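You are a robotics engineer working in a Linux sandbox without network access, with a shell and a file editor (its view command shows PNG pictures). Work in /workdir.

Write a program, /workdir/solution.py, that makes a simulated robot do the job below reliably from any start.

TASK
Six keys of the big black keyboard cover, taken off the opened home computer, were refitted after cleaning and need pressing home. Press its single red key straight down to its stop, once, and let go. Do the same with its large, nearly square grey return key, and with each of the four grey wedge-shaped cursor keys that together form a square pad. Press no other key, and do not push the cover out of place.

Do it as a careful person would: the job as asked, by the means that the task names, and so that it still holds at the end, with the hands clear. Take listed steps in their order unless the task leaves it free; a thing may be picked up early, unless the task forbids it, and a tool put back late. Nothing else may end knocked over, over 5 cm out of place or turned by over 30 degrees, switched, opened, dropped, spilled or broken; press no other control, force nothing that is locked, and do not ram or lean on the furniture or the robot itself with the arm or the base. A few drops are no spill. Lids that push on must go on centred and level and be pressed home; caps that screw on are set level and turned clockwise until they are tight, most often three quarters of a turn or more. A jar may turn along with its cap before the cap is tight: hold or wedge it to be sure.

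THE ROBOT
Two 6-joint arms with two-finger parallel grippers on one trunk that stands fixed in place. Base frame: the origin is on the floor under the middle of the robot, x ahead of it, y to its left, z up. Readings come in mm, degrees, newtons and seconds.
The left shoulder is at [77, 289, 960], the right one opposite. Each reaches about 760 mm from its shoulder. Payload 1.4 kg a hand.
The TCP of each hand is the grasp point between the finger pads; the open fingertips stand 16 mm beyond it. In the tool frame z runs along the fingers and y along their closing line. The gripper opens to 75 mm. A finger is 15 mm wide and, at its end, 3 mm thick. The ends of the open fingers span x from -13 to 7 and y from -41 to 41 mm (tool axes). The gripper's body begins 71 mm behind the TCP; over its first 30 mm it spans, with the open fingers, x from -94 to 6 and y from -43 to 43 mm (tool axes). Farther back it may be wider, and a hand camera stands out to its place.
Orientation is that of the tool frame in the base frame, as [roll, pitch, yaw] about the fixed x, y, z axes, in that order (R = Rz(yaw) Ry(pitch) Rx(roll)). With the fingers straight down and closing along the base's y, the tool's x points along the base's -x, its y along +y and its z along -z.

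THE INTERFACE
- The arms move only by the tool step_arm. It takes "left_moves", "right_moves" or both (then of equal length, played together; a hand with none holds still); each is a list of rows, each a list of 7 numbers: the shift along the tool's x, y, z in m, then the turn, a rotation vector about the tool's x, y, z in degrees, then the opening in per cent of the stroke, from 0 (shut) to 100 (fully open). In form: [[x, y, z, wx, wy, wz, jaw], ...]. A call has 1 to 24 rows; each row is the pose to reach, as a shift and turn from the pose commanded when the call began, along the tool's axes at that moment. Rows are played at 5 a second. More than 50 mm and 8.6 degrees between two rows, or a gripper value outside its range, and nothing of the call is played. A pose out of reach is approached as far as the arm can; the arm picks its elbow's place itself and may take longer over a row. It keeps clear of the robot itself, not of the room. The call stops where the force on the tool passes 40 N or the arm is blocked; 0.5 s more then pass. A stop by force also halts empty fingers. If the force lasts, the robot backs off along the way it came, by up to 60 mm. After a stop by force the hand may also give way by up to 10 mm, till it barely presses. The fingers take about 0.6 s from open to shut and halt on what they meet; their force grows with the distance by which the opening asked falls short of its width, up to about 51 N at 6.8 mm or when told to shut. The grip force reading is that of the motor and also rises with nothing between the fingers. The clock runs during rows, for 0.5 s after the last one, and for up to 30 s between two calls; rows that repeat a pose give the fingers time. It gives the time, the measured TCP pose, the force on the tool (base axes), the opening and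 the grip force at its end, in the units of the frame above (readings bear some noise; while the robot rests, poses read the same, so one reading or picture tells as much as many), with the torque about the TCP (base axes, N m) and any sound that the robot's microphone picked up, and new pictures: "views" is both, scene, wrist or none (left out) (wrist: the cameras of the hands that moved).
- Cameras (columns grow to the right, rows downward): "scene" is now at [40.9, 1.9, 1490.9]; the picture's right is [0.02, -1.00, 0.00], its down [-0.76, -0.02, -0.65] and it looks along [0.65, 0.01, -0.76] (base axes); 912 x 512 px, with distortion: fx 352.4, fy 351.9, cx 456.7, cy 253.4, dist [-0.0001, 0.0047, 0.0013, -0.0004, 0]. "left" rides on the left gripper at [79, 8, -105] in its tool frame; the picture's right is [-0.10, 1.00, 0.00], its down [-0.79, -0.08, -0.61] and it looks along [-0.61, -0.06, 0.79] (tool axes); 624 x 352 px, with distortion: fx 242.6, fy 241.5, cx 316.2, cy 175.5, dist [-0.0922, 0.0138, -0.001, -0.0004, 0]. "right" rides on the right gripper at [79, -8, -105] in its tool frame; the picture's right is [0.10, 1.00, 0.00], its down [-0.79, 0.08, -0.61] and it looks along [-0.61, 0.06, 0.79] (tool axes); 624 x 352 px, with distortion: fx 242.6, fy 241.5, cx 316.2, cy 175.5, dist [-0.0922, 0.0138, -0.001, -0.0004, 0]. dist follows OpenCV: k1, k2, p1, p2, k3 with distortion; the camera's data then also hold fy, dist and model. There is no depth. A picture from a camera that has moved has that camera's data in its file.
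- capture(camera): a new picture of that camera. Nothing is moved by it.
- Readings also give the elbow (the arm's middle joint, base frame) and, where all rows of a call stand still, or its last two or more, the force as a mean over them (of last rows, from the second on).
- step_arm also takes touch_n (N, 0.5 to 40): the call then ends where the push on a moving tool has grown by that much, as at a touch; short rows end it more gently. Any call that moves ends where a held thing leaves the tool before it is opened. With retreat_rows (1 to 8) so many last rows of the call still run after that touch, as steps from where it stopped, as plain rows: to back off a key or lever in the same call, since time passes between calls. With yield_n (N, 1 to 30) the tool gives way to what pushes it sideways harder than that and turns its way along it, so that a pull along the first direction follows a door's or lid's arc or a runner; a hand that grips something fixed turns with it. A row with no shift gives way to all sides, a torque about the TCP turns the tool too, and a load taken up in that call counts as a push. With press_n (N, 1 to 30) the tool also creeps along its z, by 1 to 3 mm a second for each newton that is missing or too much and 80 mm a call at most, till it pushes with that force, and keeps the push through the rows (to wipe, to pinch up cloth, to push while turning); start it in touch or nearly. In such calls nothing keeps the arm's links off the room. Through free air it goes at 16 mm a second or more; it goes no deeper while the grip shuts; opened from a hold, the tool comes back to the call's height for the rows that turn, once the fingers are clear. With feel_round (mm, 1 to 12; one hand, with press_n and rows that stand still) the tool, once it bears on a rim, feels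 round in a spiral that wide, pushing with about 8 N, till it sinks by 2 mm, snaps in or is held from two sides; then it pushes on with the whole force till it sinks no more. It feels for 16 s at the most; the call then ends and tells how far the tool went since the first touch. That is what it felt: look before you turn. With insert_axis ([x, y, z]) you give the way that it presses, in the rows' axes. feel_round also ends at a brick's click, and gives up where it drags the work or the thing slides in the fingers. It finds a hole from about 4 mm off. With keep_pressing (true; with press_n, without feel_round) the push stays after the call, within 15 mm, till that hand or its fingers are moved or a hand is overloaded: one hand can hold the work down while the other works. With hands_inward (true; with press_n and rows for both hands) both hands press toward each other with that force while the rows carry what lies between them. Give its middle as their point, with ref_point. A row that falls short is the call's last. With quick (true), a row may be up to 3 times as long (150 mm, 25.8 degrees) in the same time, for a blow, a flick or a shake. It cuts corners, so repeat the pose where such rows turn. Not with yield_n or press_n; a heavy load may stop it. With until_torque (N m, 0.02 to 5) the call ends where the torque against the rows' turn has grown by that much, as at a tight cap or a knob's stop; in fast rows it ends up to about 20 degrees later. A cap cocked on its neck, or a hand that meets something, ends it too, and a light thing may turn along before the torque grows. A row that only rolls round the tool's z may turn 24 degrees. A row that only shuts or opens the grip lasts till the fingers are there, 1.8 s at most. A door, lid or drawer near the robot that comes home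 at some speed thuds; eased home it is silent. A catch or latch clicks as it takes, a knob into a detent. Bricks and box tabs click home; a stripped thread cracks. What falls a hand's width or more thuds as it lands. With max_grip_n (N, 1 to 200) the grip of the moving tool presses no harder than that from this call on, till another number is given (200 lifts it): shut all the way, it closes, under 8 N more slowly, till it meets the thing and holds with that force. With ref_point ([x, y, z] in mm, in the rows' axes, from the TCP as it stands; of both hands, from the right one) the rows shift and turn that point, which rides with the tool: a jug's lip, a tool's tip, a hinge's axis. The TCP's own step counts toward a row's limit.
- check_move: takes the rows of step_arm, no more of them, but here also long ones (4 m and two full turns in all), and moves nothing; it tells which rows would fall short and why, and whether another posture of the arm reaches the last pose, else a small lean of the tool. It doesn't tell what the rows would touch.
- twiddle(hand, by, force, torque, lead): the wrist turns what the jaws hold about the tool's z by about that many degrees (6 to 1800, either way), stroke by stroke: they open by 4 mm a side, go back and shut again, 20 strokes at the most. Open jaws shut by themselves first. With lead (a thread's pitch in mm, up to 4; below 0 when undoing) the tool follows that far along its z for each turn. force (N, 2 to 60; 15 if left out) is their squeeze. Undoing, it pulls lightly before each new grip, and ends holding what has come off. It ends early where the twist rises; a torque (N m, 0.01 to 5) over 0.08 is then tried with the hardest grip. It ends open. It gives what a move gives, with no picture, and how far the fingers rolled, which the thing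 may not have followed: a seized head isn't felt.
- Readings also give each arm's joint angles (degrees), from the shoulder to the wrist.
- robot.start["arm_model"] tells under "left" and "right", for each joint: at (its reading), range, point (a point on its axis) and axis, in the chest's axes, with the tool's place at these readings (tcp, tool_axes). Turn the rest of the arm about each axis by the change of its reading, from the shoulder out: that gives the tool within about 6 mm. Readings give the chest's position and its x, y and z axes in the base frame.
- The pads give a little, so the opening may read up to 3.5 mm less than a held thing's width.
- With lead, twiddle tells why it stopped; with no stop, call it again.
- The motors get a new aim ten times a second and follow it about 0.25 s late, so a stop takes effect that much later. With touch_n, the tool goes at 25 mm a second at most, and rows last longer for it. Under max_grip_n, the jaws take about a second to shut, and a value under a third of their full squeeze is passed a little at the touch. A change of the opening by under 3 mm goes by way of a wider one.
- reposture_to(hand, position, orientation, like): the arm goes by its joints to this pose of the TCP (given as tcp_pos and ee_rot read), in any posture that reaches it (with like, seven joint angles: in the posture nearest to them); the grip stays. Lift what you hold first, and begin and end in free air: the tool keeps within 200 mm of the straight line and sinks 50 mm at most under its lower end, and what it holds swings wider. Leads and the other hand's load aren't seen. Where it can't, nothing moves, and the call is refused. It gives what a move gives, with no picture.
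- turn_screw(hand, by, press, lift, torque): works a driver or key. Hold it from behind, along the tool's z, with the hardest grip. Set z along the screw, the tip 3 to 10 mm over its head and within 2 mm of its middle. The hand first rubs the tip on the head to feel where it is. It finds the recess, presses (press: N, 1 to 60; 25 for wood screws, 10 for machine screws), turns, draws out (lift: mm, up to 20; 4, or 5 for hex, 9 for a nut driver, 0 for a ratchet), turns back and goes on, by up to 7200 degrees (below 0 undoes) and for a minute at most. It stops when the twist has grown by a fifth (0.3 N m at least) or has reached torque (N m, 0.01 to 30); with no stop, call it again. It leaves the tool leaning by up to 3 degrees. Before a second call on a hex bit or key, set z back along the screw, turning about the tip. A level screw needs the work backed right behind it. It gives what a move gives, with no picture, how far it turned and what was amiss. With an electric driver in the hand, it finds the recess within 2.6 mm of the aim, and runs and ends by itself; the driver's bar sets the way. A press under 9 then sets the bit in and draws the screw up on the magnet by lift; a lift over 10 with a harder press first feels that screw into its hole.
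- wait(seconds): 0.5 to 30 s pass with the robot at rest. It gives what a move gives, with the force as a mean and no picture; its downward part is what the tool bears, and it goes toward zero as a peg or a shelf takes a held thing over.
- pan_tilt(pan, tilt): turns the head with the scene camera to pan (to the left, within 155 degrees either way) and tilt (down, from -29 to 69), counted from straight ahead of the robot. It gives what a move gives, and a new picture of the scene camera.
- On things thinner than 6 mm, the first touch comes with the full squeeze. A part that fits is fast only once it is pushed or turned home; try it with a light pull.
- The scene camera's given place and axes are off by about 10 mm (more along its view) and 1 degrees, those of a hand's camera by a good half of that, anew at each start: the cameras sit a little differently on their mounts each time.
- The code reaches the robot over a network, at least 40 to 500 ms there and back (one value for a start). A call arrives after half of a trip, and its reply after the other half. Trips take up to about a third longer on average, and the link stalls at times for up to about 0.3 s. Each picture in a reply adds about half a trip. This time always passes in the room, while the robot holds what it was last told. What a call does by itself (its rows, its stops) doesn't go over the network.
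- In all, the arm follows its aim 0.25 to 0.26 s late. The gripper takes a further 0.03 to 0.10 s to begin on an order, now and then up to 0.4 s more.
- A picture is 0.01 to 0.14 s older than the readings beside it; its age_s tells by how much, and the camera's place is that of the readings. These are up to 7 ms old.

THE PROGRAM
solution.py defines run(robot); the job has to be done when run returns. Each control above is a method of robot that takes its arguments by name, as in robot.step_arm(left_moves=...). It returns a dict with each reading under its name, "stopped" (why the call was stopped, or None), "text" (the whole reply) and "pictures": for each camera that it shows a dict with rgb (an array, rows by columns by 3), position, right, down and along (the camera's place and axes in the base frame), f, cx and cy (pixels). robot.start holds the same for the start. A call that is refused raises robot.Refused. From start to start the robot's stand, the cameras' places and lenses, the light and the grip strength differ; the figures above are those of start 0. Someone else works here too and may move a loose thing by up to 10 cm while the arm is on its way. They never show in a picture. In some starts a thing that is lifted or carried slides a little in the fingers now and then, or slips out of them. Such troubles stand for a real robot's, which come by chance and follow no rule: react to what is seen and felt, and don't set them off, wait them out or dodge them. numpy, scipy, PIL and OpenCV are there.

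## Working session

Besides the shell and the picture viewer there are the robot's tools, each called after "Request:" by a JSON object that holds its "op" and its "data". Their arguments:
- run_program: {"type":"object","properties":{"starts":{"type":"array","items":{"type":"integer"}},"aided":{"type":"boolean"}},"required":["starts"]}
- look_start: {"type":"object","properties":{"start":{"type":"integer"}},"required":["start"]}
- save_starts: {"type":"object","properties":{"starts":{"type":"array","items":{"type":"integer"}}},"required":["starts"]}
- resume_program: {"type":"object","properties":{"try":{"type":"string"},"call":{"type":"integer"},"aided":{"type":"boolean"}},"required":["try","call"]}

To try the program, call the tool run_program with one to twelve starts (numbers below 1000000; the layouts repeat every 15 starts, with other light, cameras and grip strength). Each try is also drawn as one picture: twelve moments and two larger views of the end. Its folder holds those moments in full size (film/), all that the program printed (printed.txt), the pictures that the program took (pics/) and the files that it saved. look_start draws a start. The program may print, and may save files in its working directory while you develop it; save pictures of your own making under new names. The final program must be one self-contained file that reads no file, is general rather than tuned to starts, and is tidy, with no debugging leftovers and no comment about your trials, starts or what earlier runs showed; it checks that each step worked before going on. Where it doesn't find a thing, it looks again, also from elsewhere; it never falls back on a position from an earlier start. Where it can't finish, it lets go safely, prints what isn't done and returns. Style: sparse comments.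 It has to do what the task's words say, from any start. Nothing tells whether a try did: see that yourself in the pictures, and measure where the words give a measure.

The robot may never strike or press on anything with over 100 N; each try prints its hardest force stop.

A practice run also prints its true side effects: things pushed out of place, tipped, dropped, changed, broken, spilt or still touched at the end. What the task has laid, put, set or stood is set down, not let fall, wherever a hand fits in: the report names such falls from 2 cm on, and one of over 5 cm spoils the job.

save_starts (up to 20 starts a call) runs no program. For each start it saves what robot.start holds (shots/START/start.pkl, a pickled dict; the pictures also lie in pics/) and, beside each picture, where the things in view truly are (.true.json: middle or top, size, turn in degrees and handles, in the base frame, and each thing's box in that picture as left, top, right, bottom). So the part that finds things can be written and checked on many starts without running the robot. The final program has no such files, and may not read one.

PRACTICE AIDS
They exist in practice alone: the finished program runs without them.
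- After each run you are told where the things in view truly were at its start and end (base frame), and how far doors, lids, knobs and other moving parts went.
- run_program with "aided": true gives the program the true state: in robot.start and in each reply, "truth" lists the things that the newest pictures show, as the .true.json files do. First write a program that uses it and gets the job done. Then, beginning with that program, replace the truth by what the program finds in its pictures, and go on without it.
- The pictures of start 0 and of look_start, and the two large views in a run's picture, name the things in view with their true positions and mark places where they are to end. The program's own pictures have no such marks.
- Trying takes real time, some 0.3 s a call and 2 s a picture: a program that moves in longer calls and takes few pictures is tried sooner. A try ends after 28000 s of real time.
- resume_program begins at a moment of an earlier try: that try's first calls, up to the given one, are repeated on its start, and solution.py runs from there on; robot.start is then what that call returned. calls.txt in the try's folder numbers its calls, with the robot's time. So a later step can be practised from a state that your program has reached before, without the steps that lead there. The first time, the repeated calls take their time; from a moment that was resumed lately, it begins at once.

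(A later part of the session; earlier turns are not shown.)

```bash
cd /workdir && cat main.py && cat wrap.py && cat solution.py && ls
```

```text
"""Presses the keyboard cover's red key, return key and four cursor keys to their stops, once each.

A drawn model of the cover is fitted to the pictures: first to the head camera's, then to those
of the hand camera, which steers the shut fingertips onto each key and sees the key sink.
"""
import cv2
import numpy as np
from scipy.optimize import least_squares
from scipy.spatial.transform import Rotation

# The cover's frame, in mm: u along the key rows, v to the back, w out of the keys.
# Its origin is over the middle of the cursor pad, level with the tops of the main keys.
SLOPE = np.radians(11.1)
TRAVEL = 3.5
CASE = -8.8
PAD = np.array([0.1, -0.7, -4.35])
OUT = np.array([0.0, 0.0, 1.0])
OVERVIEW = np.array([-30.0, 20.0, 0.0])

JOB = ("red", "return", "cursor up", "cursor right", "cursor down", "cursor left")
GOOD_MATCH = 0.62
TRAIL = 7.0  # how far joint friction leaves the descending tip above its command
PUSH = 8.0  # how much deeper than the key's stop the soft arm is sent

HEAD_POSES = ((0, 52), (25, 55), (-25, 55), (0, 40), (0, 65))
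RAISED_POSTURES = ((15, 0, 0, 100, -10, 90, 0), (35, 0, 0, 100, -10, 90, 0), (-10, 0, 0, 100, 10, 90, 0),
                   (15, 0, 0, 100, -35, 90, 0), (15, 0, 0, 100, -10, 90, 60), (15, 0, 0, 100, -10, 90, -60))
FINGER_OUTLINE = np.array([[-7, -5], [7, -5], [40, 35], [100, 110], [170, 130], [170, 300],
                           [-170, 300], [-170, 130], [-100, 110], [-40, 35]])


class Trouble(Exception):
    pass


def turn(vector):
    return Rotation.from_rotvec(vector).as_matrix()


def unit(vector):
    return vector / np.linalg.norm(vector)


def angle(a, b):
    return np.degrees(np.arccos(np.clip(a @ b, -1, 1)))


class Pose:
    """A rigid transform."""

    def __init__(self, axes, origin):
        self.axes, self.origin = axes, np.asarray(origin, float)

    def __call__(self, points):
        return points @ self.axes.T + self.origin

    def __matmul__(self, other):
        return Pose(self.axes @ other.axes, self(other.origin))

    def inverse(self):
        return Pose(self.axes.T, -self.axes.T @ self.origin)

    def shifted(self, shift):
        return Pose(self.axes, self.origin + shift)


# ---------------------------------------------------------------- the cover's model

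class Key:
    """A key's top, foot and marks as polygons, with their shades in the red channel."""

    def __init__(self, middle, top, foot, shades, marks):
        self.middle, self.top, self.foot, self.shades, self.marks = middle, top, foot, shades, marks
        self.at_rest = self.faces(0)

    def faces(self, depth):
        top = self.top - depth * OUT
        showing = np.clip((top[0, 2] - CASE) / (self.top[0, 2] - self.foot[0, 2]), 0, 1)
        foot = top + (self.foot - self.top) * showing
        sides = [(np.array([top[i - 1], top[i], foot[i], foot[i - 1]]), self.shades[1]) for i in range(4)]
        return sides + [(top, self.shades[0])] + [(mark - depth * OUT, shade) for mark, shade in self.marks]


def rectangle(u, v, wide, deep, w):
    corners = np.array([[-1, -1, 0], [1, -1, 0], [1, 1, 0], [-1, 1, 0]])
    return corners * [wide / 2, deep / 2, 0] + [u, v, w]


def block_key(u, v, wide, deep=13.6, shades=(110, 70), label=(10, 2.6, 140)):
    marks = [(rectangle(u, v + 1, label[0], label[1], 0), label[2])] if label else []
    return Key(np.array([u, v, 0.0]), rectangle(u, v, wide, deep, 0),
               rectangle(u, v, wide + 3.5, deep + 3.5, -8.3), shades, marks)


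def wedge_key(quarter):
    def place(points):
        return np.c_[points, np.zeros(len(points))] @ turn([0, 0, quarter * np.pi / 2]) + PAD

    near, far, narrow, broad = (11.3, 28.6, 6.6, 26.4) if quarter % 2 else (9.8, 30.8, 8.0, 22.8)
    top = place([[-narrow, near], [narrow, near], [broad, far], [-broad, far]])
    arrow = [(place([[-5, 18], [5, 18], [0, 25]]), 240), (place([[-2, 20], [2, 20], [0, 23]]), 148)]
    return Key(place([[0, 21]])[0], top, top + (CASE - PAD[2]) * OUT, (148, 0), arrow)


def cover_plate():
    faces = [(rectangle(u, 5, 50, 146, CASE), 75) for u in range(-330, 21, 50)]
    faces += [(rectangle(-69.6 - 49.5 * i, 0.2, 49.5, 132.8, CASE), 60) for i in range(6)]
    corner = np.array([[28.9, 33.6], [31.9, 30.6]])
    well = np.vstack([corner, corner[::-1] * [1, -1], -corner, corner[::-1] * [-1, 1]]) + PAD[:2]
    ring = np.arange(12) * np.pi / 6
    dome = np.c_[7 * np.cos(ring), 7 * np.sin(ring), np.full(12, -2)] + PAD
    return faces + [(np.c_[well, np.full(8, CASE)], 42), (dome, 96)]


def cover_keys():
    keys = {"red": block_key(-53.8, 56.5, 23.3, shades=(190, 135), label=(10, 2.6, 220)),
            "return": block_key(-62.8, -8, 27.2, 32.6, label=(16, 2.6, 140))}
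    for quarter, name in enumerate(("up", "right", "down", "left")):
        keys["cursor " + name] = wedge_key(quarter)
    grey = [(-53.8, 20.6, 23.4), (-87.3, -36.6, 37.6), (-58.7, -55.8, 18.4), (-82.5, -55.8, 18.4),
            (-258.8, -55.8, 18.5), (-282.7, -55.8, 18.5), (-316, 20.6, 32.5), (-325.4, 1.5, 28),
            (-325.4, -17.6, 28), (-320.7, -36.6, 37.5)]
    grey += [(-82.4 - 28.6 * i, 56.5, 23.3) for i in range(3)]
    grey += [(-320.2 + 30.5 * i, 56.5, 25) for i in range(5)]
    dark = [(-56.3, -36.6)]
    for u, v, count in ((-287.7, 20.6, 12), (-299.3, 1.5, 12), (-299.3, -17.6, 12), (-289.7, -36.6, 10)):
        dark += [(u + 19.07 * i, v) for i in range(count)]
    others = [block_key(*key) for key in grey] + [block_key(-171, -55.8, 147, label=None)]
    others += [block_key(u, v, 13.9, shades=(76, 54), label=(3, 4, 104)) for u, v in dark]
    keys.update(enumerate(others))
    return keys


PLATE, KEYS = cover_plate(), cover_keys()


def render(project, shape, eye, sunk_key=None, depth=0):
    """Draws the cover as seen from eye, far things first."""
    fine = 3
    faces = list(PLATE)
    for key in sorted(KEYS.values(), key=lambda key: -np.linalg.norm(key.middle - eye)):
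        faces += key.faces(depth) if key is sunk_key else key.at_rest
    pixels = (project(np.vstack([points for points, _ in faces])) + 0.5) * fine - 0.5
    polygons = np.split(np.round(pixels * 16), np.cumsum([len(points) for points, _ in faces]))
    image = np.zeros((shape[0] * fine, shape[1] * fine), np.uint8)
    for polygon, (_, shade) in zip(polygons, faces):
        if np.abs(polygon).max() < 1e5:
            cv2.fillConvexPoly(image, polygon.astype(np.int32), float(shade), cv2.LINE_8, 4)
    return cv2.resize(image, shape[::-1], interpolation=cv2.INTER_AREA).astype(np.float32)


# ---------------------------------------------------------------- seeing

class View:
    """An undistorted picture with its camera's data."""

    def __init__(self, picture):
        self.lens = np.array([[picture["f"], 0, picture["cx"]],
                              [0, picture.get("fy", picture["f"]), picture["cy"]], [0, 0, 1]])
        rgb = np.ascontiguousarray(picture["rgb"], np.uint8)
        maps = cv2.initUndistortRectifyMap(self.lens, np.array(picture.get("dist", [0] * 5), float), None,
                                           self.lens, rgb.shape[1::-1], cv2.CV_32FC1)
        self.rgb = cv2.remap(rgb, *maps, cv2.INTER_CUBIC, borderMode=cv2.BORDER_REPLICATE).astype(np.float32)
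        self.red = self.rgb[..., 0].copy()
        axes = np.array([picture["right"], picture["down"], picture["along"]]).T
        self.camera = Pose(Rotation.from_matrix(axes).as_matrix(), picture["position"])
        self.free = np.ones(self.red.shape, bool)
        self.rays = self.ray(np.dstack(np.indices(self.red.shape)[::-1]))

    def ray(self, pixels):
        flat = (pixels - self.lens[:2, 2]) / np.diag(self.lens)[:2]
        return np.concatenate([flat, np.ones_like(flat[..., :1])], -1)

    def pixel(self, points):
        seen = points @ self.lens.T
        return seen[..., :2] / np.maximum(seen[..., 2:], 1)

    def region(self, polygon):
        return cv2.fillPoly(np.zeros(self.red.shape, np.uint8), [np.int32(polygon)], 1) > 0

    def key_region(self, pose, key):
        corners = self.pixel(pose(np.vstack([key.top, key.foot, key.top - TRAVEL * OUT])))
        return grow(self.region(cv2.convexHull(np.int32(corners))), 2)


def blur(image, sigma):
    return cv2.GaussianBlur(image, (0, 0), sigma)


def grow(mask, by):
    return cv2.dilate(mask.astype(np.uint8), np.ones((2 * by + 1, 2 * by + 1), np.uint8)) > 0


def crop(mask):
    left, top, wide, high = cv2.boundingRect(mask.astype(np.uint8))
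    return np.s_[top:top + high, left:left + wide], np.array([left, top])


def pattern(image, mask, sigma):
    """The picture's detail at one scale, free of brightness and contrast."""
    mask = mask.astype(np.float32)

    def mean(values, size):
        return blur(values * mask, size) / (blur(mask, size) + 1e-4)

    detail = mean(image, sigma)
    detail -= mean(detail, 3 * sigma + 2)
    return detail / np.sqrt(mean(detail ** 2, 3 * sigma + 4) + 25)


def likeness(a, b):
    a, b = a - a.mean(), b - b.mean()
    return float(a @ b / (np.linalg.norm(a) * np.linalg.norm(b) + 1e-9))


def align(view, pose, sigmas, skipped_key=None):
    """Refines the cover's pose in the camera's frame; also gives the match, up to 1."""
    for sigma in sigmas:
        facing = view.rays @ pose.axes[:, 2]
        points = view.rays * ((pose.origin @ pose.axes[:, 2] - 3) / np.minimum(facing, -1e-3))[..., None]
        u, v, _ = np.moveaxis(pose.inverse()(points), -1, 0)
        mask = (facing < -0.25) & (points[..., 2] > 30) & (u > -342) & (u < 38) & (abs(v - 2) < 66) & view.free
        if skipped_key:
            mask &= ~view.key_region(pose, skipped_key)
        if mask.sum() < 1500:
            return pose, 0.0
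        box, corner = crop(mask)
        mask = mask[box]
        points = points[box][mask]
        drawn = render(lambda x: view.pixel(pose(x)) - corner, mask.shape, pose.inverse().origin)
        drawn, seen = pattern(drawn, mask, np.hypot(sigma, 0.6)), pattern(view.red[box], mask, sigma)

        down, right = np.gradient((drawn + seen) / 2)
        slope = np.c_[right[mask], down[mask]] * np.diag(view.lens)[:2]
        slope = np.c_[slope, -(slope * points[:, :2]).sum(1) / points[:, 2]] / points[:, 2:]
        centre = points.mean(0)
        jacobian = np.c_[np.cross(points - centre, slope), slope]
        weighted = jacobian / (1 + blur((drawn - seen) ** 2 * mask, 2 * sigma)[mask, None] / 0.3)
        step = np.linalg.solve(weighted.T @ jacobian + 1e-6 * np.eye(6), weighted.T @ (drawn - seen)[mask])
        spin = turn(step[:3])
        pose = Pose(spin, centre - spin @ centre + step[3:]) @ pose
    return pose, likeness(drawn[mask], seen[mask])


def red_spots(view):
    red, green, blue = np.moveaxis(blur(view.rgb, 0.8), -1, 0)
    mask = (red > 1.35 * green + 8) & (red > 1.3 * blue + 8) & (green < 1.5 * blue + 10) & view.free
    _, _, stats, centres = cv2.connectedComponentsWithStats(mask.astype(np.uint8))
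    return [(centre, area) for centre, area in zip(centres[1:], stats[1:, cv2.CC_STAT_AREA]) if area >= 8]


def search(view, headings, heights):
    """Tries every red spot as the red key; gives the best pose in the camera's frame, and its match."""
    cell, shape, slack = 2.5, (54, 152), 4
    to_cover = np.array([[cell, 0, -341], [0, cell, -64], [0, 0, 1]])
    plan = render(lambda x: (x[:, :2] - to_cover[:2, 2]) / cell, shape, 1e4 * OUT)
    plan = pattern(plan, np.ones(shape), 1.2)[slack:-slack, slack:-slack]
    focal, free = view.lens[0, 0], view.free.astype(np.float32)
    guesses = []
    for centre, area in red_spots(view):
        ray = view.ray(centre)
        for height in heights:
            depth = (height - view.camera.origin[2]) / min((view.camera.axes @ ray)[2], -1e-3)
            if not (depth > 50 and 60 < area * (depth / focal) ** 2 < 1500):
                continue
            smooth = blur(view.red, max(0.3, focal / depth))
            for heading in headings:
                axes = view.camera.axes.T @ turn([0, 0, heading]) @ turn([SLOPE, 0, 0])
                origin = ray * depth - axes @ (KEYS["red"].middle - 2 * OUT)
                warp = view.lens @ np.c_[axes[:, :2], origin] @ to_cover
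                flat, mask = (cv2.warpPerspective(image, warp, shape[::-1], flags=cv2.WARP_INVERSE_MAP | cv2.INTER_LINEAR)
                              for image in (smooth, free))
                mask = mask > 0.99
                if mask.mean() > 0.15:
                    scores = cv2.matchTemplate(pattern(flat, mask, 1) * mask, plan, cv2.TM_CCORR)
                    _, score, _, at = cv2.minMaxLoc(scores)
                    shift = axes[:, :2] @ (np.array(at) - slack) * cell
                    guesses.append((score / np.sqrt(mask.sum()), depth, Pose(axes, origin + shift)))
    best = None, 0.0
    for _, depth, pose in sorted(guesses, key=lambda guess: -guess[0])[:4]:
        coarse = np.clip(2.5 * focal / depth, 1.5, 4)
        best = max(best, align(view, pose, np.geomspace(coarse, 1, 12)), key=lambda fit: fit[1])
    return best


def key_depth(view, pose, key):
    """How far the key is seen to be down, in mm."""
    on_key = view.key_region(pose, key) & view.free
    if on_key.sum() < 100:
        raise Trouble("the key is out of sight")
    around = grow(on_key, 15) & view.free
    box, corner = crop(around)
    on_key, around = on_key[box], around[box]
    seen = pattern(view.red[box], around, 1)

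    def match(depth):
        drawn = render(lambda x: view.pixel(pose(x)) - corner, seen.shape, pose.inverse().origin, key, depth)
        return likeness(pattern(drawn, around, 1.2)[on_key], seen[on_key])

    return max(np.arange(-2, 6.1, 0.25), key=match)


def finger_ends(view, count):
    """The pixels of the dark fingers' pointed ends before a light ground, or None if they are unclear."""
    zoom = 4
    left, top = int(view.lens[0, 2]) - 115, int(view.lens[1, 2]) - 65
    window = view.rgb[top:top + 110, left:left + 230].mean(2)
    window = cv2.resize(window, None, fx=zoom, fy=zoom, interpolation=cv2.INTER_CUBIC)
    light, dark = np.median(window[:20 * zoom]), np.percentile(window, 2)
    if light < 1.8 * dark + 10:
        return None
    _, labels, stats, _ = cv2.connectedComponentsWithStats((window < (light + dark) / 2).astype(np.uint8))
    ends = []
    for label in np.unique(labels[-1]):
        if label and stats[label, cv2.CC_STAT_HEIGHT] > 15 * zoom:
            rows, columns = np.nonzero(labels == label)
            first = rows.min()
            if first == 0 or np.ptp(columns[rows < first + 8 * zoom]) > 14 * zoom:
                return None
            ends.append([columns[rows < first + 3 * zoom].mean() + 0.5, first])
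    return np.array(ends) / zoom - 0.5 + [left, top] if len(ends) == count else None


def find_cover(robot):
    """The cover's pose in the base frame, from the head camera."""
    for pan, tilt in HEAD_POSES:
        view = View(robot.pan_tilt(pan=pan, tilt=tilt)["pictures"]["scene"])
        pose, match = search(view, np.radians(np.arange(0, 360, 6)), np.arange(720, 900, 40))
        if match > GOOD_MATCH:
            return view.camera @ pose
    raise Trouble("the keyboard cover was not found")


# ---------------------------------------------------------------- moving

class Arm:
    """One arm: its kinematics and the pose that it was last sent to."""

    def __init__(self, robot, side):
        self.robot, self.side = robot, side
        self.model = {name: np.array(value, float) for name, value in robot.start["arm_model"][side].items()
                      if name in ("at", "range", "point", "axis", "tcp", "tool_axes")}
        self.chest = np.array(robot.start["chest position"], float)
        self.shoulder = self.chest + self.model["point"][1]
        self.reply = robot.start
        self.aim = self.reading()

    def reading(self):
        axes = Rotation.from_euler("xyz", self.reply[self.side + "_ee_rot"], degrees=True).as_matrix()
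        return Pose(axes, self.reply[self.side + "_tcp_pos"])

    def tool_at(self, joints):
        model, pose = self.model, Pose(np.eye(3), self.chest)
        for axis, point, change in zip(model["axis"], model["point"], np.radians(joints - model["at"])):
            if axis.any():
                spin = turn(unit(axis) * change)
                pose = pose @ Pose(spin, point - spin @ point)
        return pose @ Pose(Rotation.from_matrix(model["tool_axes"].T).as_matrix(), model["tcp"])

    def joints_for(self, cover, point):
        """Puts the fingertips at a point of the cover, as upright as a bent elbow allows.

        The hand camera goes on the side of the main keys, where the fingers don't hide them.
        """
        def error(free):
            tool = self.tool_at(np.insert(free, 2, 0))
            return np.r_[tool(16 * OUT) - cover(point), 3 * (tool.axes[:, 2] + cover.axes[:, 2]),
                         tool.axes[:, 0] + cover.axes[:, 0]]

        limits = [-140, -80, 38, -80, 10, -105], [165, 110, 165, 78, 170, 105]
        fit = min((least_squares(error, [30, 60, 50, 50, 90, roll], bounds=limits) for roll in (-90, 90)),
                  key=lambda fit: fit.cost)
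        if np.linalg.norm(fit.fun[:3]) > 3:
            raise Trouble("the keys are out of reach")
        return np.insert(fit.x, 2, 0)

    def awkwardness(self, cover):
        try:
            tools = [self.tool_at(self.joints_for(cover, KEYS[name].middle)) for name in JOB]
        except Trouble:
            return np.inf
        return max(angle(-tool.axes[:, 2], cover.axes[:, 2]) + 0.3 * angle(-tool.axes[:, 0], cover.axes[:, 0])
                   for tool in tools)

    def accept(self, reply, aim):
        self.reply = reply
        self.aim = self.reading() if reply["stopped"] else aim
        if reply["stopped"]:
            raise Trouble(f"the {self.side} arm was stopped ({reply['stopped']})")

    def go(self, pose, **options):
        orientation = Rotation.from_matrix(pose.axes).as_euler("xyz", degrees=True)
        self.accept(self.robot.reposture_to(hand=self.side, position=pose.origin.tolist(),
                                            orientation=orientation.tolist(), **options), pose)

    def take_posture(self, joints):
        joints = np.array(joints, float)
        self.go(self.tool_at(joints), like=joints.tolist())

    def park(self):
        self.go(Pose(np.diag([-1.0, 1, -1]), [270, np.sign(self.shoulder[1]) * 450, 1020]))

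    def move(self, *poses, pace=12.0, jaw=0, picture=True):
        """Goes through the poses in straight lines, at pace mm a row, and comes to rest."""
        rows, last = [], np.zeros(6)
        for pose in poses:
            step = self.aim.inverse() @ pose
            goal = np.r_[step.origin, Rotation.from_matrix(step.axes).as_rotvec(degrees=True)]
            count = max(np.linalg.norm((goal - last)[:3]) / pace, np.linalg.norm((goal - last)[3:]) / 4, 1)
            rows += list(np.linspace(last, goal, min(int(np.ceil(count)), 22 // len(poses)) + 1)[1:])
            last = goal
        rows = [[*(row[:3] / 1000).tolist(), *row[3:].tolist(), jaw] for row in rows + [last, last]]
        self.accept(self.robot.step_arm(**{self.side + "_moves": rows}, views="wrist" if picture else "none"), poses[-1])
        return View(self.reply["pictures"][self.side]) if picture else None


class Finger:
    """An arm's shut fingertips, steered over the cover by the hand camera."""

    def __init__(self, arm):
        self.arm = arm
        self.end_pixel = self.tip = None
        self.view = self.cover = self.seen = None

    def calibrate(self):
        """Finds the fingertips in the camera's frame; the gap of the open fingers gives their distance."""
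        arm = self.arm
        for joints in RAISED_POSTURES:
            try:
                arm.take_posture(joints)
            except arm.robot.Refused:
                continue
            apart = finger_ends(arm.move(arm.aim, jaw=100), 2)
            gap = arm.reply[arm.side + "_gripper_width"] + 3.5
            view = arm.move(arm.aim)
            shut = finger_ends(view, 1)
            if apart is None or shut is None or np.linalg.norm(apart.mean(0) - shut[0]) > 3:
                continue
            depth = gap / np.linalg.norm(np.subtract(*view.ray(apart)))
            if 120 < depth < 160:
                towards_camera = view.camera.axes.T @ arm.reading().axes[:, 0]
                self.end_pixel = shut[0]
                self.tip = view.ray(shut[0]) * depth - 5.5 * towards_camera
                return
        raise Trouble("the fingertips could not be made out")

    def look(self, view, skipped_key=None):
        """Updates the cover's pose, searching afresh if it is not where it was."""
        view.free = ~view.region(FINGER_OUTLINE + self.end_pixel)
        seen, match = align(view, view.camera.inverse() @ self.cover, (4, 3, 3, 2, 2, 1.5, 1, 1, 1), skipped_key)
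        if match < GOOD_MATCH:
            heading = np.arctan2(self.cover.axes[1, 0], self.cover.axes[0, 0])
            seen, match = search(view, heading + np.radians(np.arange(-30, 31, 5)),
                                 self.cover(KEYS["red"].middle)[2] + np.arange(-40, 41, 10))
        if match < GOOD_MATCH:
            raise Trouble("the hand camera does not see the keys")
        self.view, self.seen, self.match = view, seen, match
        self.cover = view.camera @ seen

    def offset(self, key):
        """The fingertips' place from the middle of the key's top, in the cover's axes."""
        return self.seen.inverse()(self.tip) - key.middle

    def depth(self, key):
        return key_depth(self.view, self.seen, key)

    def give(self):
        """The way the soft arm yields, for each mm out of the keys: upward and a little away from the shoulder."""
        way = OUT + 0.15 * unit((self.arm.aim.origin - self.arm.shoulder) * [1, 1, 0])
        return way / (way @ self.cover.axes[:, 2])

    def lag(self):
        """How far the tool stands above its command."""
        return (self.arm.reading().origin - self.arm.aim.origin) @ self.cover.axes[:, 2]

    def aim_for(self, key, height):
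        """The command that brings the descending tips to this height over the key."""
        shift = self.cover.axes @ (height * OUT - self.offset(key))
        return self.arm.aim.shifted(shift + (self.lag() - TRAIL) * self.give())

    def come_over(self, cover):
        arm = self.arm
        self.cover = cover
        arm.take_posture(arm.joints_for(cover, OVERVIEW + 160 * OUT))
        for point in (OVERVIEW + 80 * OUT, OVERVIEW + [-40, 30, 130], OVERVIEW + [-60, -40, 130]):
            view = arm.move(arm.tool_at(arm.joints_for(cover, point)), pace=20)
            try:
                return self.look(view)
            except Trouble as trouble:
                failure = trouble
        raise failure

    def hover(self, key, height):
        axes = self.arm.tool_at(self.arm.joints_for(self.cover, key.middle - 10 * OUT)).axes
        tip_in_tool = self.arm.reading().inverse()(self.view.camera(self.tip))
        return Pose(axes, self.cover(key.middle + height * OUT) - axes @ tip_in_tool)

    def line_up(self, key):
        """Brings the tips close over the key's middle."""
        for _ in range(4):
            self.look(self.arm.move(self.hover(key, 45)))
            for height in (26, 16, 13, 10):
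                if np.linalg.norm(self.offset(key)[:2]) > 12:
                    break
                self.look(self.arm.move(self.aim_for(key, height), pace=5), key)
                aside, above = np.linalg.norm(self.offset(key)[:2]), self.offset(key)[2]
                if above < 20 and aside < (2 if height > 10 else 3) or above < 3 and aside < 4.5:
                    return
            self.lift()
        raise Trouble("the fingertips could not be lined up with the key")

    def push(self, key):
        """Pushes the key until it is seen down and goes no farther; tells whether it is."""
        arm = self.arm
        at_stop = self.aim_for(key, -TRAVEL)
        self.look(arm.move(at_stop, at_stop.shifted(-PUSH * self.give()), pace=4), key)
        for _ in range(4):
            height = self.offset(key)[2]
            self.look(arm.move(arm.aim.shifted(-3 * self.give())), key)
            if height - self.offset(key)[2] < 0.4 and self.lag() > TRAIL + PUSH and self.depth(key) > TRAVEL - 1.2:
                return True
        return False

    def lift(self):
        self.look(self.arm.move(self.arm.aim.shifted((self.lag() + 38) * self.give()), pace=8))

    def press(self, name, pressed):
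        key = KEYS[name]
        self.line_up(key)
        pressed[name] = False
        pressed[name] = self.push(key)
        self.lift()
        if self.offset(key)[2] < 5 or self.depth(key) > TRAVEL - 1.2:
            print(f"The {name} key was not seen to come back up.")

    def withdraw(self):
        arm = self.arm
        back = unit((arm.shoulder - arm.aim.origin) * [1, 1, 0])
        if arm.aim.origin[2] < arm.shoulder[2]:
            up = arm.aim.shifted(60 * OUT)
            arm.move(up, up.shifted(40 * OUT + 30 * back), picture=False)
        arm.park()


def run(robot):
    arms = [Arm(robot, side) for side in ("left", "right")]
    fingers = {arm: Finger(arm) for arm in arms}
    pressed = {}
    for _ in range(3):
        finger = None
        try:
            for arm in arms:
                arm.park()
            cover = find_cover(robot)
            finger = fingers[min(arms, key=lambda arm: arm.awkwardness(cover))]
            if finger.tip is None:
                finger.calibrate()
            finger.come_over(cover)
            for name in JOB:
                if name not in pressed:
                    finger.press(name, pressed)
        except (Trouble, robot.Refused) as trouble:
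            print(f"Trouble: {trouble}")
        if finger:
            finger.withdraw()
        if len(pressed) == len(JOB):
            break
    for name in JOB:
        if not pressed.get(name):
            print(f"Not done: the {name} key " + ("was not seen at its stop." if name in pressed else "was not pressed."))
    if all(pressed.get(name) for name in JOB):
        print("All six keys were pressed to their stops and let go.")
import sys,pickle,importlib
sys.path.insert(0,'/workdir')
import numpy as np
import main as M
np.set_printoptions(precision=1,suppress=True,linewidth=220)
class Rec:
    def __init__(s,robot): s.robot=robot;s.start=robot.start;s.Refused=robot.Refused;s.log=[('start',{},robot.start)];s.notes=[]
    def __getattr__(s,fn):
        def call(**kw):
            r=getattr(s.robot,fn)(**kw);s.log.append((fn,kw,r));return r
        return call
    def save(s): pickle.dump((s.log,s.notes),open('log.pkl','wb'))
def go(robot):
    robot=Rec(robot);cur=['red'];F=M.Finger;out=open('trace.txt','w')
    look,press,cal,push=F.look,F.press,F.calibrate,F.push
    def look2(s,view,k=None):
        look(s,view,k);key=M.KEYS[cur[0]];r=s.arm.reply;h=s.arm.side;Rb=s.cover.axes
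        try: d=s.depth(key)
        except M.Trouble: d=np.nan
        n=(len(robot.log)-1,cur[0],h,s.offset(key),Rb.T@(s.arm.reading().origin-s.arm.aim.origin),Rb.T@r.get(h+'_mean force'),d,s.match,s.seen.axes,s.seen.origin,s.tip,s.end_pixel,s.cover(M.KEYS['red'].middle))
        robot.notes.append(n)
        print(n[0],n[1],h[0],'tip',n[3],'lag',n[4],'F',n[5],np.array(r[h+'_joint angles'])[[1,3,4,6]],'key %.2f m %.2f'%(d,s.match),n[-1],r.get('sound') or '',file=out,flush=True)
    def press2(s,name,*a): cur[0]=name;return press(s,name,*a)
    def push2(s,key):
        n=len(robot.notes);r=push(s,key);a,b=robot.notes[n-1],robot.notes[-1]
        print(cur[0],'from',a[3],'to',b[3],'lag %.0f'%b[4][2],'key',a[6],b[6],'m %.2f'%b[7],len(robot.notes)-n,r);return r
    def cal2(s): n=len(robot.log);cal(s);print(s.arm.side,'end',s.end_pixel,'tip',s.tip,(len(robot.log)-n)//3)
    F.look,F.press,F.calibrate,F.push=look2,press2,cal2,push2
    try: M.run(robot)
    finally: robot.save();F.look,F.press,F.calibrate,F.push=look,press,cal,push
import sys; sys.path.insert(0,'/workdir')
import wrap
def run(robot): wrap.go(robot)
__pycache__
ctl.py
dev.py
kb.pkl
kin.py
main.py
par.pkl
pics
runs
see.py
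sheet.py
shots
solution.py
start0
t1.py
t10.py
t11.py
t12.py
t13.py
t14.py
t15.py
t16.py
t17.py
t2.py
t3.py
t4.py
t5.py
t6.py
t7.py
t8.py
t9.py
v
views.pkl
vis.py
wrap.py
```

Request:
{"op": "run_program", "data": {"starts": [0,1,2], "aided": true}}

```text
start 0: the program crashed; ended at 53 s after 14 calls; force stops 0; side effects: none; picture: runs/010_start0/film.png
truly, at the start (base frame, mm): computer second stop key middle [669.0, -13.0, 802.0], slid to -0.0 (shut 0.0, open 4.0); computer return key middle [619.0, -52.0, 790.0], slid to -0.0 (shut 0.0, open 4.0); computer cursor up key middle [685.0, -75.0, 793.0], slid to -0.0 (shut 0.0, open 4.0); computer cursor right key middle [685.0, -106.0, 789.0], slid to -0.0 (shut 0.0, open 4.0); computer cursor down key middle [654.0, -106.0, 785.0], slid to -0.0 (shut 0.0, open 4.0); computer cursor left key middle [654.0, -75.0, 789.0], slid to -0.0 (shut 0.0, open 4.0); computer second shift key middle [415.0, 108.0, 784.0], slid to -0.0 (shut 0.0, open 4.0); computer ctrl key middle [425.0, 125.0, 788.0], slid to -0.0 (shut 0.0, open 4.0); computer tab key middle [438.0, 138.0, 791.0], slid to -0.0 (shut 0.0, open 4.0); computer letter a key middle [443.0, 106.0, 788.0], slid to -0.0 (shut 0.0, open 4.0); computer letter z key middle [437.0, 86.0, 784.0], slid to -0.0 (shut 0.0, open 4.0); computer caps key middle [429.0, 68.0, 780.0], slid to -0.0 (shut 0.0, open 4.0); computer letter q key middle [457.0, 120.0, 791.0], slid to -0.0 (shut 0.0, open 4.0); computer esc key middle [458.0, 145.0, 795.0], slid to -0.0 (shut 0.0, open 4.0); computer letter s key middle [457.0, 93.0, 788.0], slid to -0.0 (shut 0.0, open 4.0); computer letter x key middle [451.0, 73.0, 784.0], slid to -0.0 (shut 0.0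, open 4.0)
truly, at the end (base frame, mm): computer second stop key middle [670.0, -13.0, 802.0], slid to -0.0 (shut 0.0, open 4.0); computer return key middle [619.0, -52.0, 790.0], slid to -0.0 (shut 0.0, open 4.0); computer cursor up key middle [685.0, -75.0, 793.0], slid to -0.0 (shut 0.0, open 4.0); computer cursor right key middle [685.0, -105.0, 789.0], slid to -0.0 (shut 0.0, open 4.0); computer cursor down key middle [655.0, -106.0, 785.0], slid to -0.0 (shut 0.0, open 4.0); computer cursor left key middle [654.0, -75.0, 789.0], slid to -0.0 (shut 0.0, open 4.0); computer del key middle [649.0, 7.0, 802.0], slid to -0.0 (shut 0.0, open 4.0); computer back key middle [645.0, -38.0, 795.0], slid to -0.0 (shut 0.0, open 4.0); computer equals key middle [628.0, -22.0, 795.0], slid to -0.0 (shut 0.0, open 4.0); computer ins key middle [629.0, 27.0, 802.0], slid to -0.0 (shut 0.0, open 4.0); computer minus key middle [614.0, -8.0, 795.0], slid to -0.0 (shut 0.0, open 4.0); computer close-bracket key middle [606.0, -27.0, 791.0], slid to -0.0 (shut 0.0, open 4.0); computer zero key middle [601.0, 5.0, 795.0], slid to -0.0 (shut 0.0, open 4.0); computer open-bracket key middle [593.0, -13.0, 791.0], slid to -0.0 (shut 0.0, open 4.0); computer home key middle [608.0, 47.0, 802.0], slid to -0.0 (shut 0.0, open 4.0); computer backslash key middle [593.0, -40.0, 788.0], slid to -0.0 (shut 0.0, open 4.0)
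truly, parts that move: computer second stop key slides from 0 (shut) to 4 (open) mm: -0 at the start, -0 to 3.5 on the way, -0 at the end; computer return key slides from 0 (shut) to 4 (open) mm: -0 at the start, -0 to -0 on the way, -0 at the end; computer cursor up key slides from 0 (shut) to 4 (open) mm: -0 at the start, -0 to -0 on the way, -0 at the end; computer cursor right key slides from 0 (shut) to 4 (open) mm: -0 at the start, -0 to -0 on the way, -0 at the end; computer cursor down key slides from 0 (shut) to 4 (open) mm: -0 at the start, -0 to -0 on the way, -0 at the end; computer cursor left key slides from 0 (shut) to 4 (open) mm: -0 at the start, -0 to -0 on the way, -0 at the end; computer second shift key slides from 0 (shut) to 4 (open) mm: -0 at the start, -0 to -0 on the way, -0 at the end; computer ctrl key slides from 0 (shut) to 4 (open) mm: -0 at the start, -0 to -0 on the way, -0 at the end
right end [319.6 141.2] tip [  1.3 -14.6 136.6] 1
red from [ 1.  -1.5 13.1] to [ 2.8  6.2 -0.7] lag 20 key 1.25 3.25 m 0.81 2 True
Traceback (most recent call last):
  File "solution.py", line 3, in run
    def run(robot): wrap.go(robot)
                    ~~~~~~~^^^^^^^
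  File "/workdir/wrap.py", line 29, in go
    try: M.run(robot)
         ~~~~~^^^^^^^
  File "/workdir/main.py", line 561, in run
    finger.press(name, pressed)
    ~~~~~~~~~~~~^^^^^^^^^^^^^^^
  File "/workdir/wrap.py", line 23, in press2
    def press2(s,name,*a): cur[0]=name;return press(s,name,*a)
                                              ~~~~~^^^^^^^^^^^
  File "/workdir/main.py", line 532, in press
    self.lift()
    ~~~~~~~~~^^
  File "/workdir/main.py", line 525, in lift
    self.look(self.arm.move(self.arm.aim.shifted((self.lag() + 38) * self.give()), pace=8))
    ~~~~~~~~~^^^^^^^^^^^^^^^^^^^^^^^^^^^^^^^^^^^^^^^^^^^^^^^^^^^^^^^^^^^^^^^^^^^^^^^^^^^^^^
  File "/workdir/wrap.py", line 20, in look2
    n=(len(robot.log)-1,cur[0],h,s.offset(key),Rb.T@(s.arm.reading().origin-s.arm.aim.origin),Rb.T@r.get(h+'_mean force'),d,s.match,s.seen.axes,s.seen.origin,s.tip,s.end_pixel,s.cover(M.KEYS['red'].middle))
                                                                                              ~~~~^~~~~~~~~~~~~~~~~~~~~~~
ValueError: matmul: Input operand 1 does not have enough dimensions (has 0, gufunc core with signature (n?,k),(k,m?)->(n?,m?) requires 1)

start 1: the program crashed; ended at 52 s after 14 calls; force stops 0; side effects: none; picture: runs/010_start1/film.png
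truly, at the start (base frame, mm): computer second stop key middle [619.0, 87.0, 802.0], slid to -0.0 (shut 0.0, open 4.0); computer return key middle [569.0, 48.0, 790.0], slid to -0.0 (shut 0.0, open 4.0); computer cursor up key middle [635.0, 25.0, 793.0], slid to -0.0 (shut 0.0, open 4.0); computer cursor right key middle [635.0, -5.0, 789.0], slid to -0.0 (shut 0.0, open 4.0); computer cursor down key middle [605.0, -6.0, 785.0], slid to -0.0 (shut 0.0, open 4.0); computer cursor left key middle [604.0, 25.0, 789.0], slid to -0.0 (shut 0.0, open 4.0); computer second shift key middle [365.0, 208.0, 784.0], slid to -0.0 (shut 0.0, open 4.0); computer caps key middle [379.0, 168.0, 780.0], slid to -0.0 (shut 0.0, open 4.0); computer ctrl key middle [375.0, 225.0, 788.0], slid to -0.0 (shut 0.0, open 4.0); computer letter z key middle [387.0, 187.0, 784.0], slid to -0.0 (shut 0.0, open 4.0); computer letter a key middle [393.0, 207.0, 788.0], slid to -0.0 (shut 0.0, open 4.0); computer letter x key middle [401.0, 173.0, 784.0], slid to -0.0 (shut 0.0, open 4.0); computer code key middle [396.0, 152.0, 780.0], slid to -0.0 (shut 0.0, open 4.0); computer tab key middle [388.0, 238.0, 791.0], slid to -0.0 (shut 0.0, open 4.0); computer letter s key middle [407.0, 193.0, 788.0], slid to -0.0 (shut 0.0, open 4.0); computer letter q key middle [407.0, 220.0, 791.0], slid to -0.0 (shut 0.0, open 4.0)
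truly, at the end (base frame, mm): computer second stop key middle [620.0, 87.0, 802.0], slid to -0.0 (shut 0.0, open 4.0); computer return key middle [569.0, 48.0, 790.0], slid to -0.0 (shut 0.0, open 4.0); computer cursor up key middle [635.0, 26.0, 793.0], slid to -0.0 (shut 0.0, open 4.0); computer cursor right key middle [636.0, -5.0, 789.0], slid to -0.0 (shut 0.0, open 4.0); computer cursor down key middle [605.0, -6.0, 785.0], slid to -0.0 (shut 0.0, open 4.0); computer cursor left key middle [604.0, 25.0, 789.0], slid to -0.0 (shut 0.0, open 4.0); computer del key middle [599.0, 107.0, 802.0], slid to -0.0 (shut 0.0, open 4.0); computer back key middle [595.0, 62.0, 795.0], slid to -0.0 (shut 0.0, open 4.0); computer equals key middle [578.0, 79.0, 795.0], slid to -0.0 (shut 0.0, open 4.0); computer minus key middle [564.0, 92.0, 795.0], slid to -0.0 (shut 0.0, open 4.0); computer ins key middle [579.0, 127.0, 802.0], slid to -0.0 (shut 0.0, open 4.0); computer close-bracket key middle [556.0, 73.0, 791.0], slid to -0.0 (shut 0.0, open 4.0); computer zero key middle [551.0, 105.0, 795.0], slid to -0.0 (shut 0.0, open 4.0); computer open-bracket key middle [543.0, 87.0, 791.0], slid to -0.0 (shut 0.0, open 4.0); computer backslash key middle [543.0, 60.0, 788.0], slid to -0.0 (shut 0.0, open 4.0); computer home key middle [558.0, 147.0, 802.0], slid to -0.0 (shut 0.0, open 4.0)
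truly, parts that move: computer second stop key slides from 0 (shut) to 4 (open) mm: -0 at the start, -0 to 3.5 on the way, -0 at the end; computer return key slides from 0 (shut) to 4 (open) mm: -0 at the start, -0 to -0 on the way, -0 at the end; computer cursor up key slides from 0 (shut) to 4 (open) mm: -0 at the start, -0 to -0 on the way, -0 at the end; computer cursor right key slides from 0 (shut) to 4 (open) mm: -0 at the start, -0 to -0 on the way, -0 at the end; computer cursor down key slides from 0 (shut) to 4 (open) mm: -0 at the start, -0 to -0 on the way, -0 at the end; computer cursor left key slides from 0 (shut) to 4 (open) mm: -0 at the start, -0 to -0 on the way, -0 at the end; computer second shift key slides from 0 (shut) to 4 (open) mm: -0 at the start, -0 to -0 on the way, -0 at the end; computer caps key slides from 0 (shut) to 4 (open) mm: -0 at the start, -0 to -0 on the way, -0 at the end
right end [304.2 160.5] tip [ -7.2  -4.1 138.8] 1
red from [ 0.7  0.2 16.9] to [ 0.8  4.  -1.2] lag 20 key 0.75 3.25 m 0.78 2 True
Traceback (most recent call last):
  File "solution.py", line 3, in run
    def run(robot): wrap.go(robot)
                    ~~~~~~~^^^^^^^
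  File "/workdir/wrap.py", line 29, in go
    try: M.run(robot)
         ~~~~~^^^^^^^
  File "/workdir/main.py", line 561, in run
    finger.press(name, pressed)
    ~~~~~~~~~~~~^^^^^^^^^^^^^^^
  File "/workdir/wrap.py", line 23, in press2
    def press2(s,name,*a): cur[0]=name;return press(s,name,*a)
                                              ~~~~~^^^^^^^^^^^
  File "/workdir/main.py", line 532, in press
    self.lift()
    ~~~~~~~~~^^
  File "/workdir/main.py", line 525, in lift
    self.look(self.arm.move(self.arm.aim.shifted((self.lag() + 38) * self.give()), pace=8))
    ~~~~~~~~~^^^^^^^^^^^^^^^^^^^^^^^^^^^^^^^^^^^^^^^^^^^^^^^^^^^^^^^^^^^^^^^^^^^^^^^^^^^^^^
  File "/workdir/wrap.py", line 20, in look2
    n=(len(robot.log)-1,cur[0],h,s.offset(key),Rb.T@(s.arm.reading().origin-s.arm.aim.origin),Rb.T@r.get(h+'_mean force'),d,s.match,s.seen.axes,s.seen.origin,s.tip,s.end_pixel,s.cover(M.KEYS['red'].middle))
                                                                                              ~~~~^~~~~~~~~~~~~~~~~~~~~~~
ValueError: matmul: Input operand 1 does not have enough dimensions (has 0, gufunc core with signature (n?,k),(k,m?)->(n?,m?) requires 1)

start 2: the program crashed; ended at 54 s after 14 calls; force stops 0; side effects: none; picture: runs/010_start2/film.png
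truly, at the start (base frame, mm): computer second stop key middle [619.0, 37.0, 802.0], slid to -0.0 (shut 0.0, open 4.0); computer return key middle [569.0, -2.0, 790.0], slid to -0.0 (shut 0.0, open 4.0); computer cursor up key middle [635.0, -25.0, 793.0], slid to -0.0 (shut 0.0, open 4.0); computer cursor right key middle [635.0, -56.0, 789.0], slid to -0.0 (shut 0.0, open 4.0); computer cursor down key middle [604.0, -56.0, 785.0], slid to -0.0 (shut 0.0, open 4.0); computer cursor left key middle [604.0, -25.0, 789.0], slid to -0.0 (shut 0.0, open 4.0); game cartridge middle [362.0, 461.0, 758.0], turned -93.0 degrees; game cartridge middle [457.0, 463.0, 758.0], turned -92.0 degrees; video adapter cover middle [343.0, -371.0, 776.0], turned -37.0 degrees; computer function one key middle [430.0, 223.0, 802.0], slid to -0.0 (shut 0.0, open 4.0); desk mat middle [499.0, -150.0, 751.0], turned -90.0 degrees; computer tab key middle [388.0, 188.0, 791.0], slid to -0.0 (shut 0.0, open 4.0); computer esc key middle [408.0, 195.0, 795.0], slid to -0.0 (shut 0.0, open 4.0); opened home computer middle [453.0, -290.0, 789.0], turned -37.0 degrees; computer ctrl key middle [375.0, 175.0, 788.0], slid to -0.0 (shut 0.0, open 4.0); computer space key middle [459.0, 40.0, 780.0], slid to -0.0 (shut 0.0, open 4.0)
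truly, at the end (base frame, mm): computer second stop key middle [620.0, 37.0, 802.0], slid to -0.0 (shut 0.0, open 4.0); computer return key middle [569.0, -2.0, 790.0], slid to -0.0 (shut 0.0, open 4.0); computer cursor up key middle [635.0, -25.0, 793.0], slid to -0.0 (shut 0.0, open 4.0); computer cursor right key middle [636.0, -55.0, 789.0], slid to -0.0 (shut 0.0, open 4.0); computer cursor down key middle [605.0, -56.0, 785.0], slid to -0.0 (shut 0.0, open 4.0); computer cursor left key middle [604.0, -25.0, 789.0], slid to -0.0 (shut 0.0, open 4.0); computer del key middle [599.0, 57.0, 802.0], slid to -0.0 (shut 0.0, open 4.0); computer back key middle [595.0, 12.0, 795.0], slid to -0.0 (shut 0.0, open 4.0); computer equals key middle [578.0, 28.0, 795.0], slid to -0.0 (shut 0.0, open 4.0); computer ins key middle [579.0, 77.0, 802.0], slid to -0.0 (shut 0.0, open 4.0); computer minus key middle [564.0, 42.0, 795.0], slid to -0.0 (shut 0.0, open 4.0); computer close-bracket key middle [556.0, 23.0, 791.0], slid to -0.0 (shut 0.0, open 4.0); computer zero key middle [551.0, 55.0, 795.0], slid to -0.0 (shut 0.0, open 4.0); computer open-bracket key middle [543.0, 37.0, 791.0], slid to -0.0 (shut 0.0, open 4.0); computer home key middle [558.0, 97.0, 802.0], slid to -0.0 (shut 0.0, open 4.0); computer backslash key middle [543.0, 10.0, 788.0], slid to -0.0 (shut 0.0, open 4.0)
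truly, parts that move: computer second stop key slides from 0 (shut) to 4 (open) mm: -0 at the start, -0 to 3.5 on the way, -0 at the end; computer return key slides from 0 (shut) to 4 (open) mm: -0 at the start, -0 to -0 on the way, -0 at the end; computer cursor up key slides from 0 (shut) to 4 (open) mm: -0 at the start, -0 to -0 on the way, -0 at the end; computer cursor right key slides from 0 (shut) to 4 (open) mm: -0 at the start, -0 to -0 on the way, -0 at the end; computer cursor down key slides from 0 (shut) to 4 (open) mm: -0 at the start, -0 to -0 on the way, -0 at the end; computer cursor left key slides from 0 (shut) to 4 (open) mm: -0 at the start, -0 to -0 on the way, -0 at the end; computer function one key slides from 0 (shut) to 4 (open) mm: -0 at the start, -0 to -0 on the way, -0 at the end; computer tab key slides from 0 (shut) to 4 (open) mm: -0 at the start, -0 to -0 on the way, -0 at the end
right end [309.  156.5] tip [ -4.7  -6.7 144. ] 1
red from [-1.9 -0.2 14.6] to [ 0.   3.  -1.5] lag 19 key 1.0 2.75 m 0.80 2 True
Traceback (most recent call last):
  File "solution.py", line 3, in run
    def run(robot): wrap.go(robot)
                    ~~~~~~~^^^^^^^
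  File "/workdir/wrap.py", line 29, in go
    try: M.run(robot)
         ~~~~~^^^^^^^
  File "/workdir/main.py", line 561, in run
    finger.press(name, pressed)
    ~~~~~~~~~~~~^^^^^^^^^^^^^^^
  File "/workdir/wrap.py", line 23, in press2
    def press2(s,name,*a): cur[0]=name;return press(s,name,*a)
                                              ~~~~~^^^^^^^^^^^
  File "/workdir/main.py", line 532, in press
    self.lift()
    ~~~~~~~~~^^
  File "/workdir/main.py", line 525, in lift
    self.look(self.arm.move(self.arm.aim.shifted((self.lag() + 38) * self.give()), pace=8))
    ~~~~~~~~~^^^^^^^^^^^^^^^^^^^^^^^^^^^^^^^^^^^^^^^^^^^^^^^^^^^^^^^^^^^^^^^^^^^^^^^^^^^^^^
  File "/workdir/wrap.py", line 20, in look2
    n=(len(robot.log)-1,cur[0],h,s.offset(key),Rb.T@(s.arm.reading().origin-s.arm.aim.origin),Rb.T@r.get(h+'_mean force'),d,s.match,s.seen.axes,s.seen.origin,s.tip,s.end_pixel,s.cover(M.KEYS['red'].middle))
                                                                                              ~~~~^~~~~~~~~~~~~~~~~~~~~~~
ValueError: matmul: Input operand 1 does not have enough dimensions (has 0, gufunc core with signature (n?,k),(k,m?)->(n?,m?) requires 1)
```

```bash
cd /workdir && cat t13.py && ls runs
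```

```text
import pickle,sys,cv2,numpy as np
import main as M
L,notes=pickle.load(open(f'runs/{sys.argv[1]}/log.pkl','rb'));N={n[0]:n for n in notes};out=[]
full=sys.argv[2]=='f'
for i in map(int,sys.argv[3:]):
    V=M.View(list(L[i][2]['pictures'].values())[0]);n=N.get(i);c=np.int32(notes[0][11]);z=1 if full else 5
    o=np.array([0,0]) if full else c-[60,55]
    im=np.clip(V.rgb if full else cv2.resize(V.rgb[o[1]:o[1]+90,o[0]:o[0]+120],None,fx=z,fy=z,interpolation=cv2.INTER_CUBIC),0,255).astype('u1')
    if n:
      P=M.Pose(n[8],n[9])
      for k in M.KEYS.values():
        cv2.polylines(im,[np.int32(np.clip((V.pixel(P(k.top))-o+.5)*z,-9999,9999))],True,(0,255,0),1)
    cv2.putText(im,str(i),(5,20),0,.7,(255,255,0),2);out.append(im)
while len(out)%3: out.append(out[0]*0)
cv2.imwrite('v/a.png',np.vstack([np.hstack(out[r*3:r*3+3]) for r in range(len(out)//3)])[...,::-1])
002_start0
003_start1
004_start1
005_start1
005_start2
006_start1
007_start2
008_start0
008_start1
009_start0
009_start1
009_start2
010_start0
010_start1
010_start2
```

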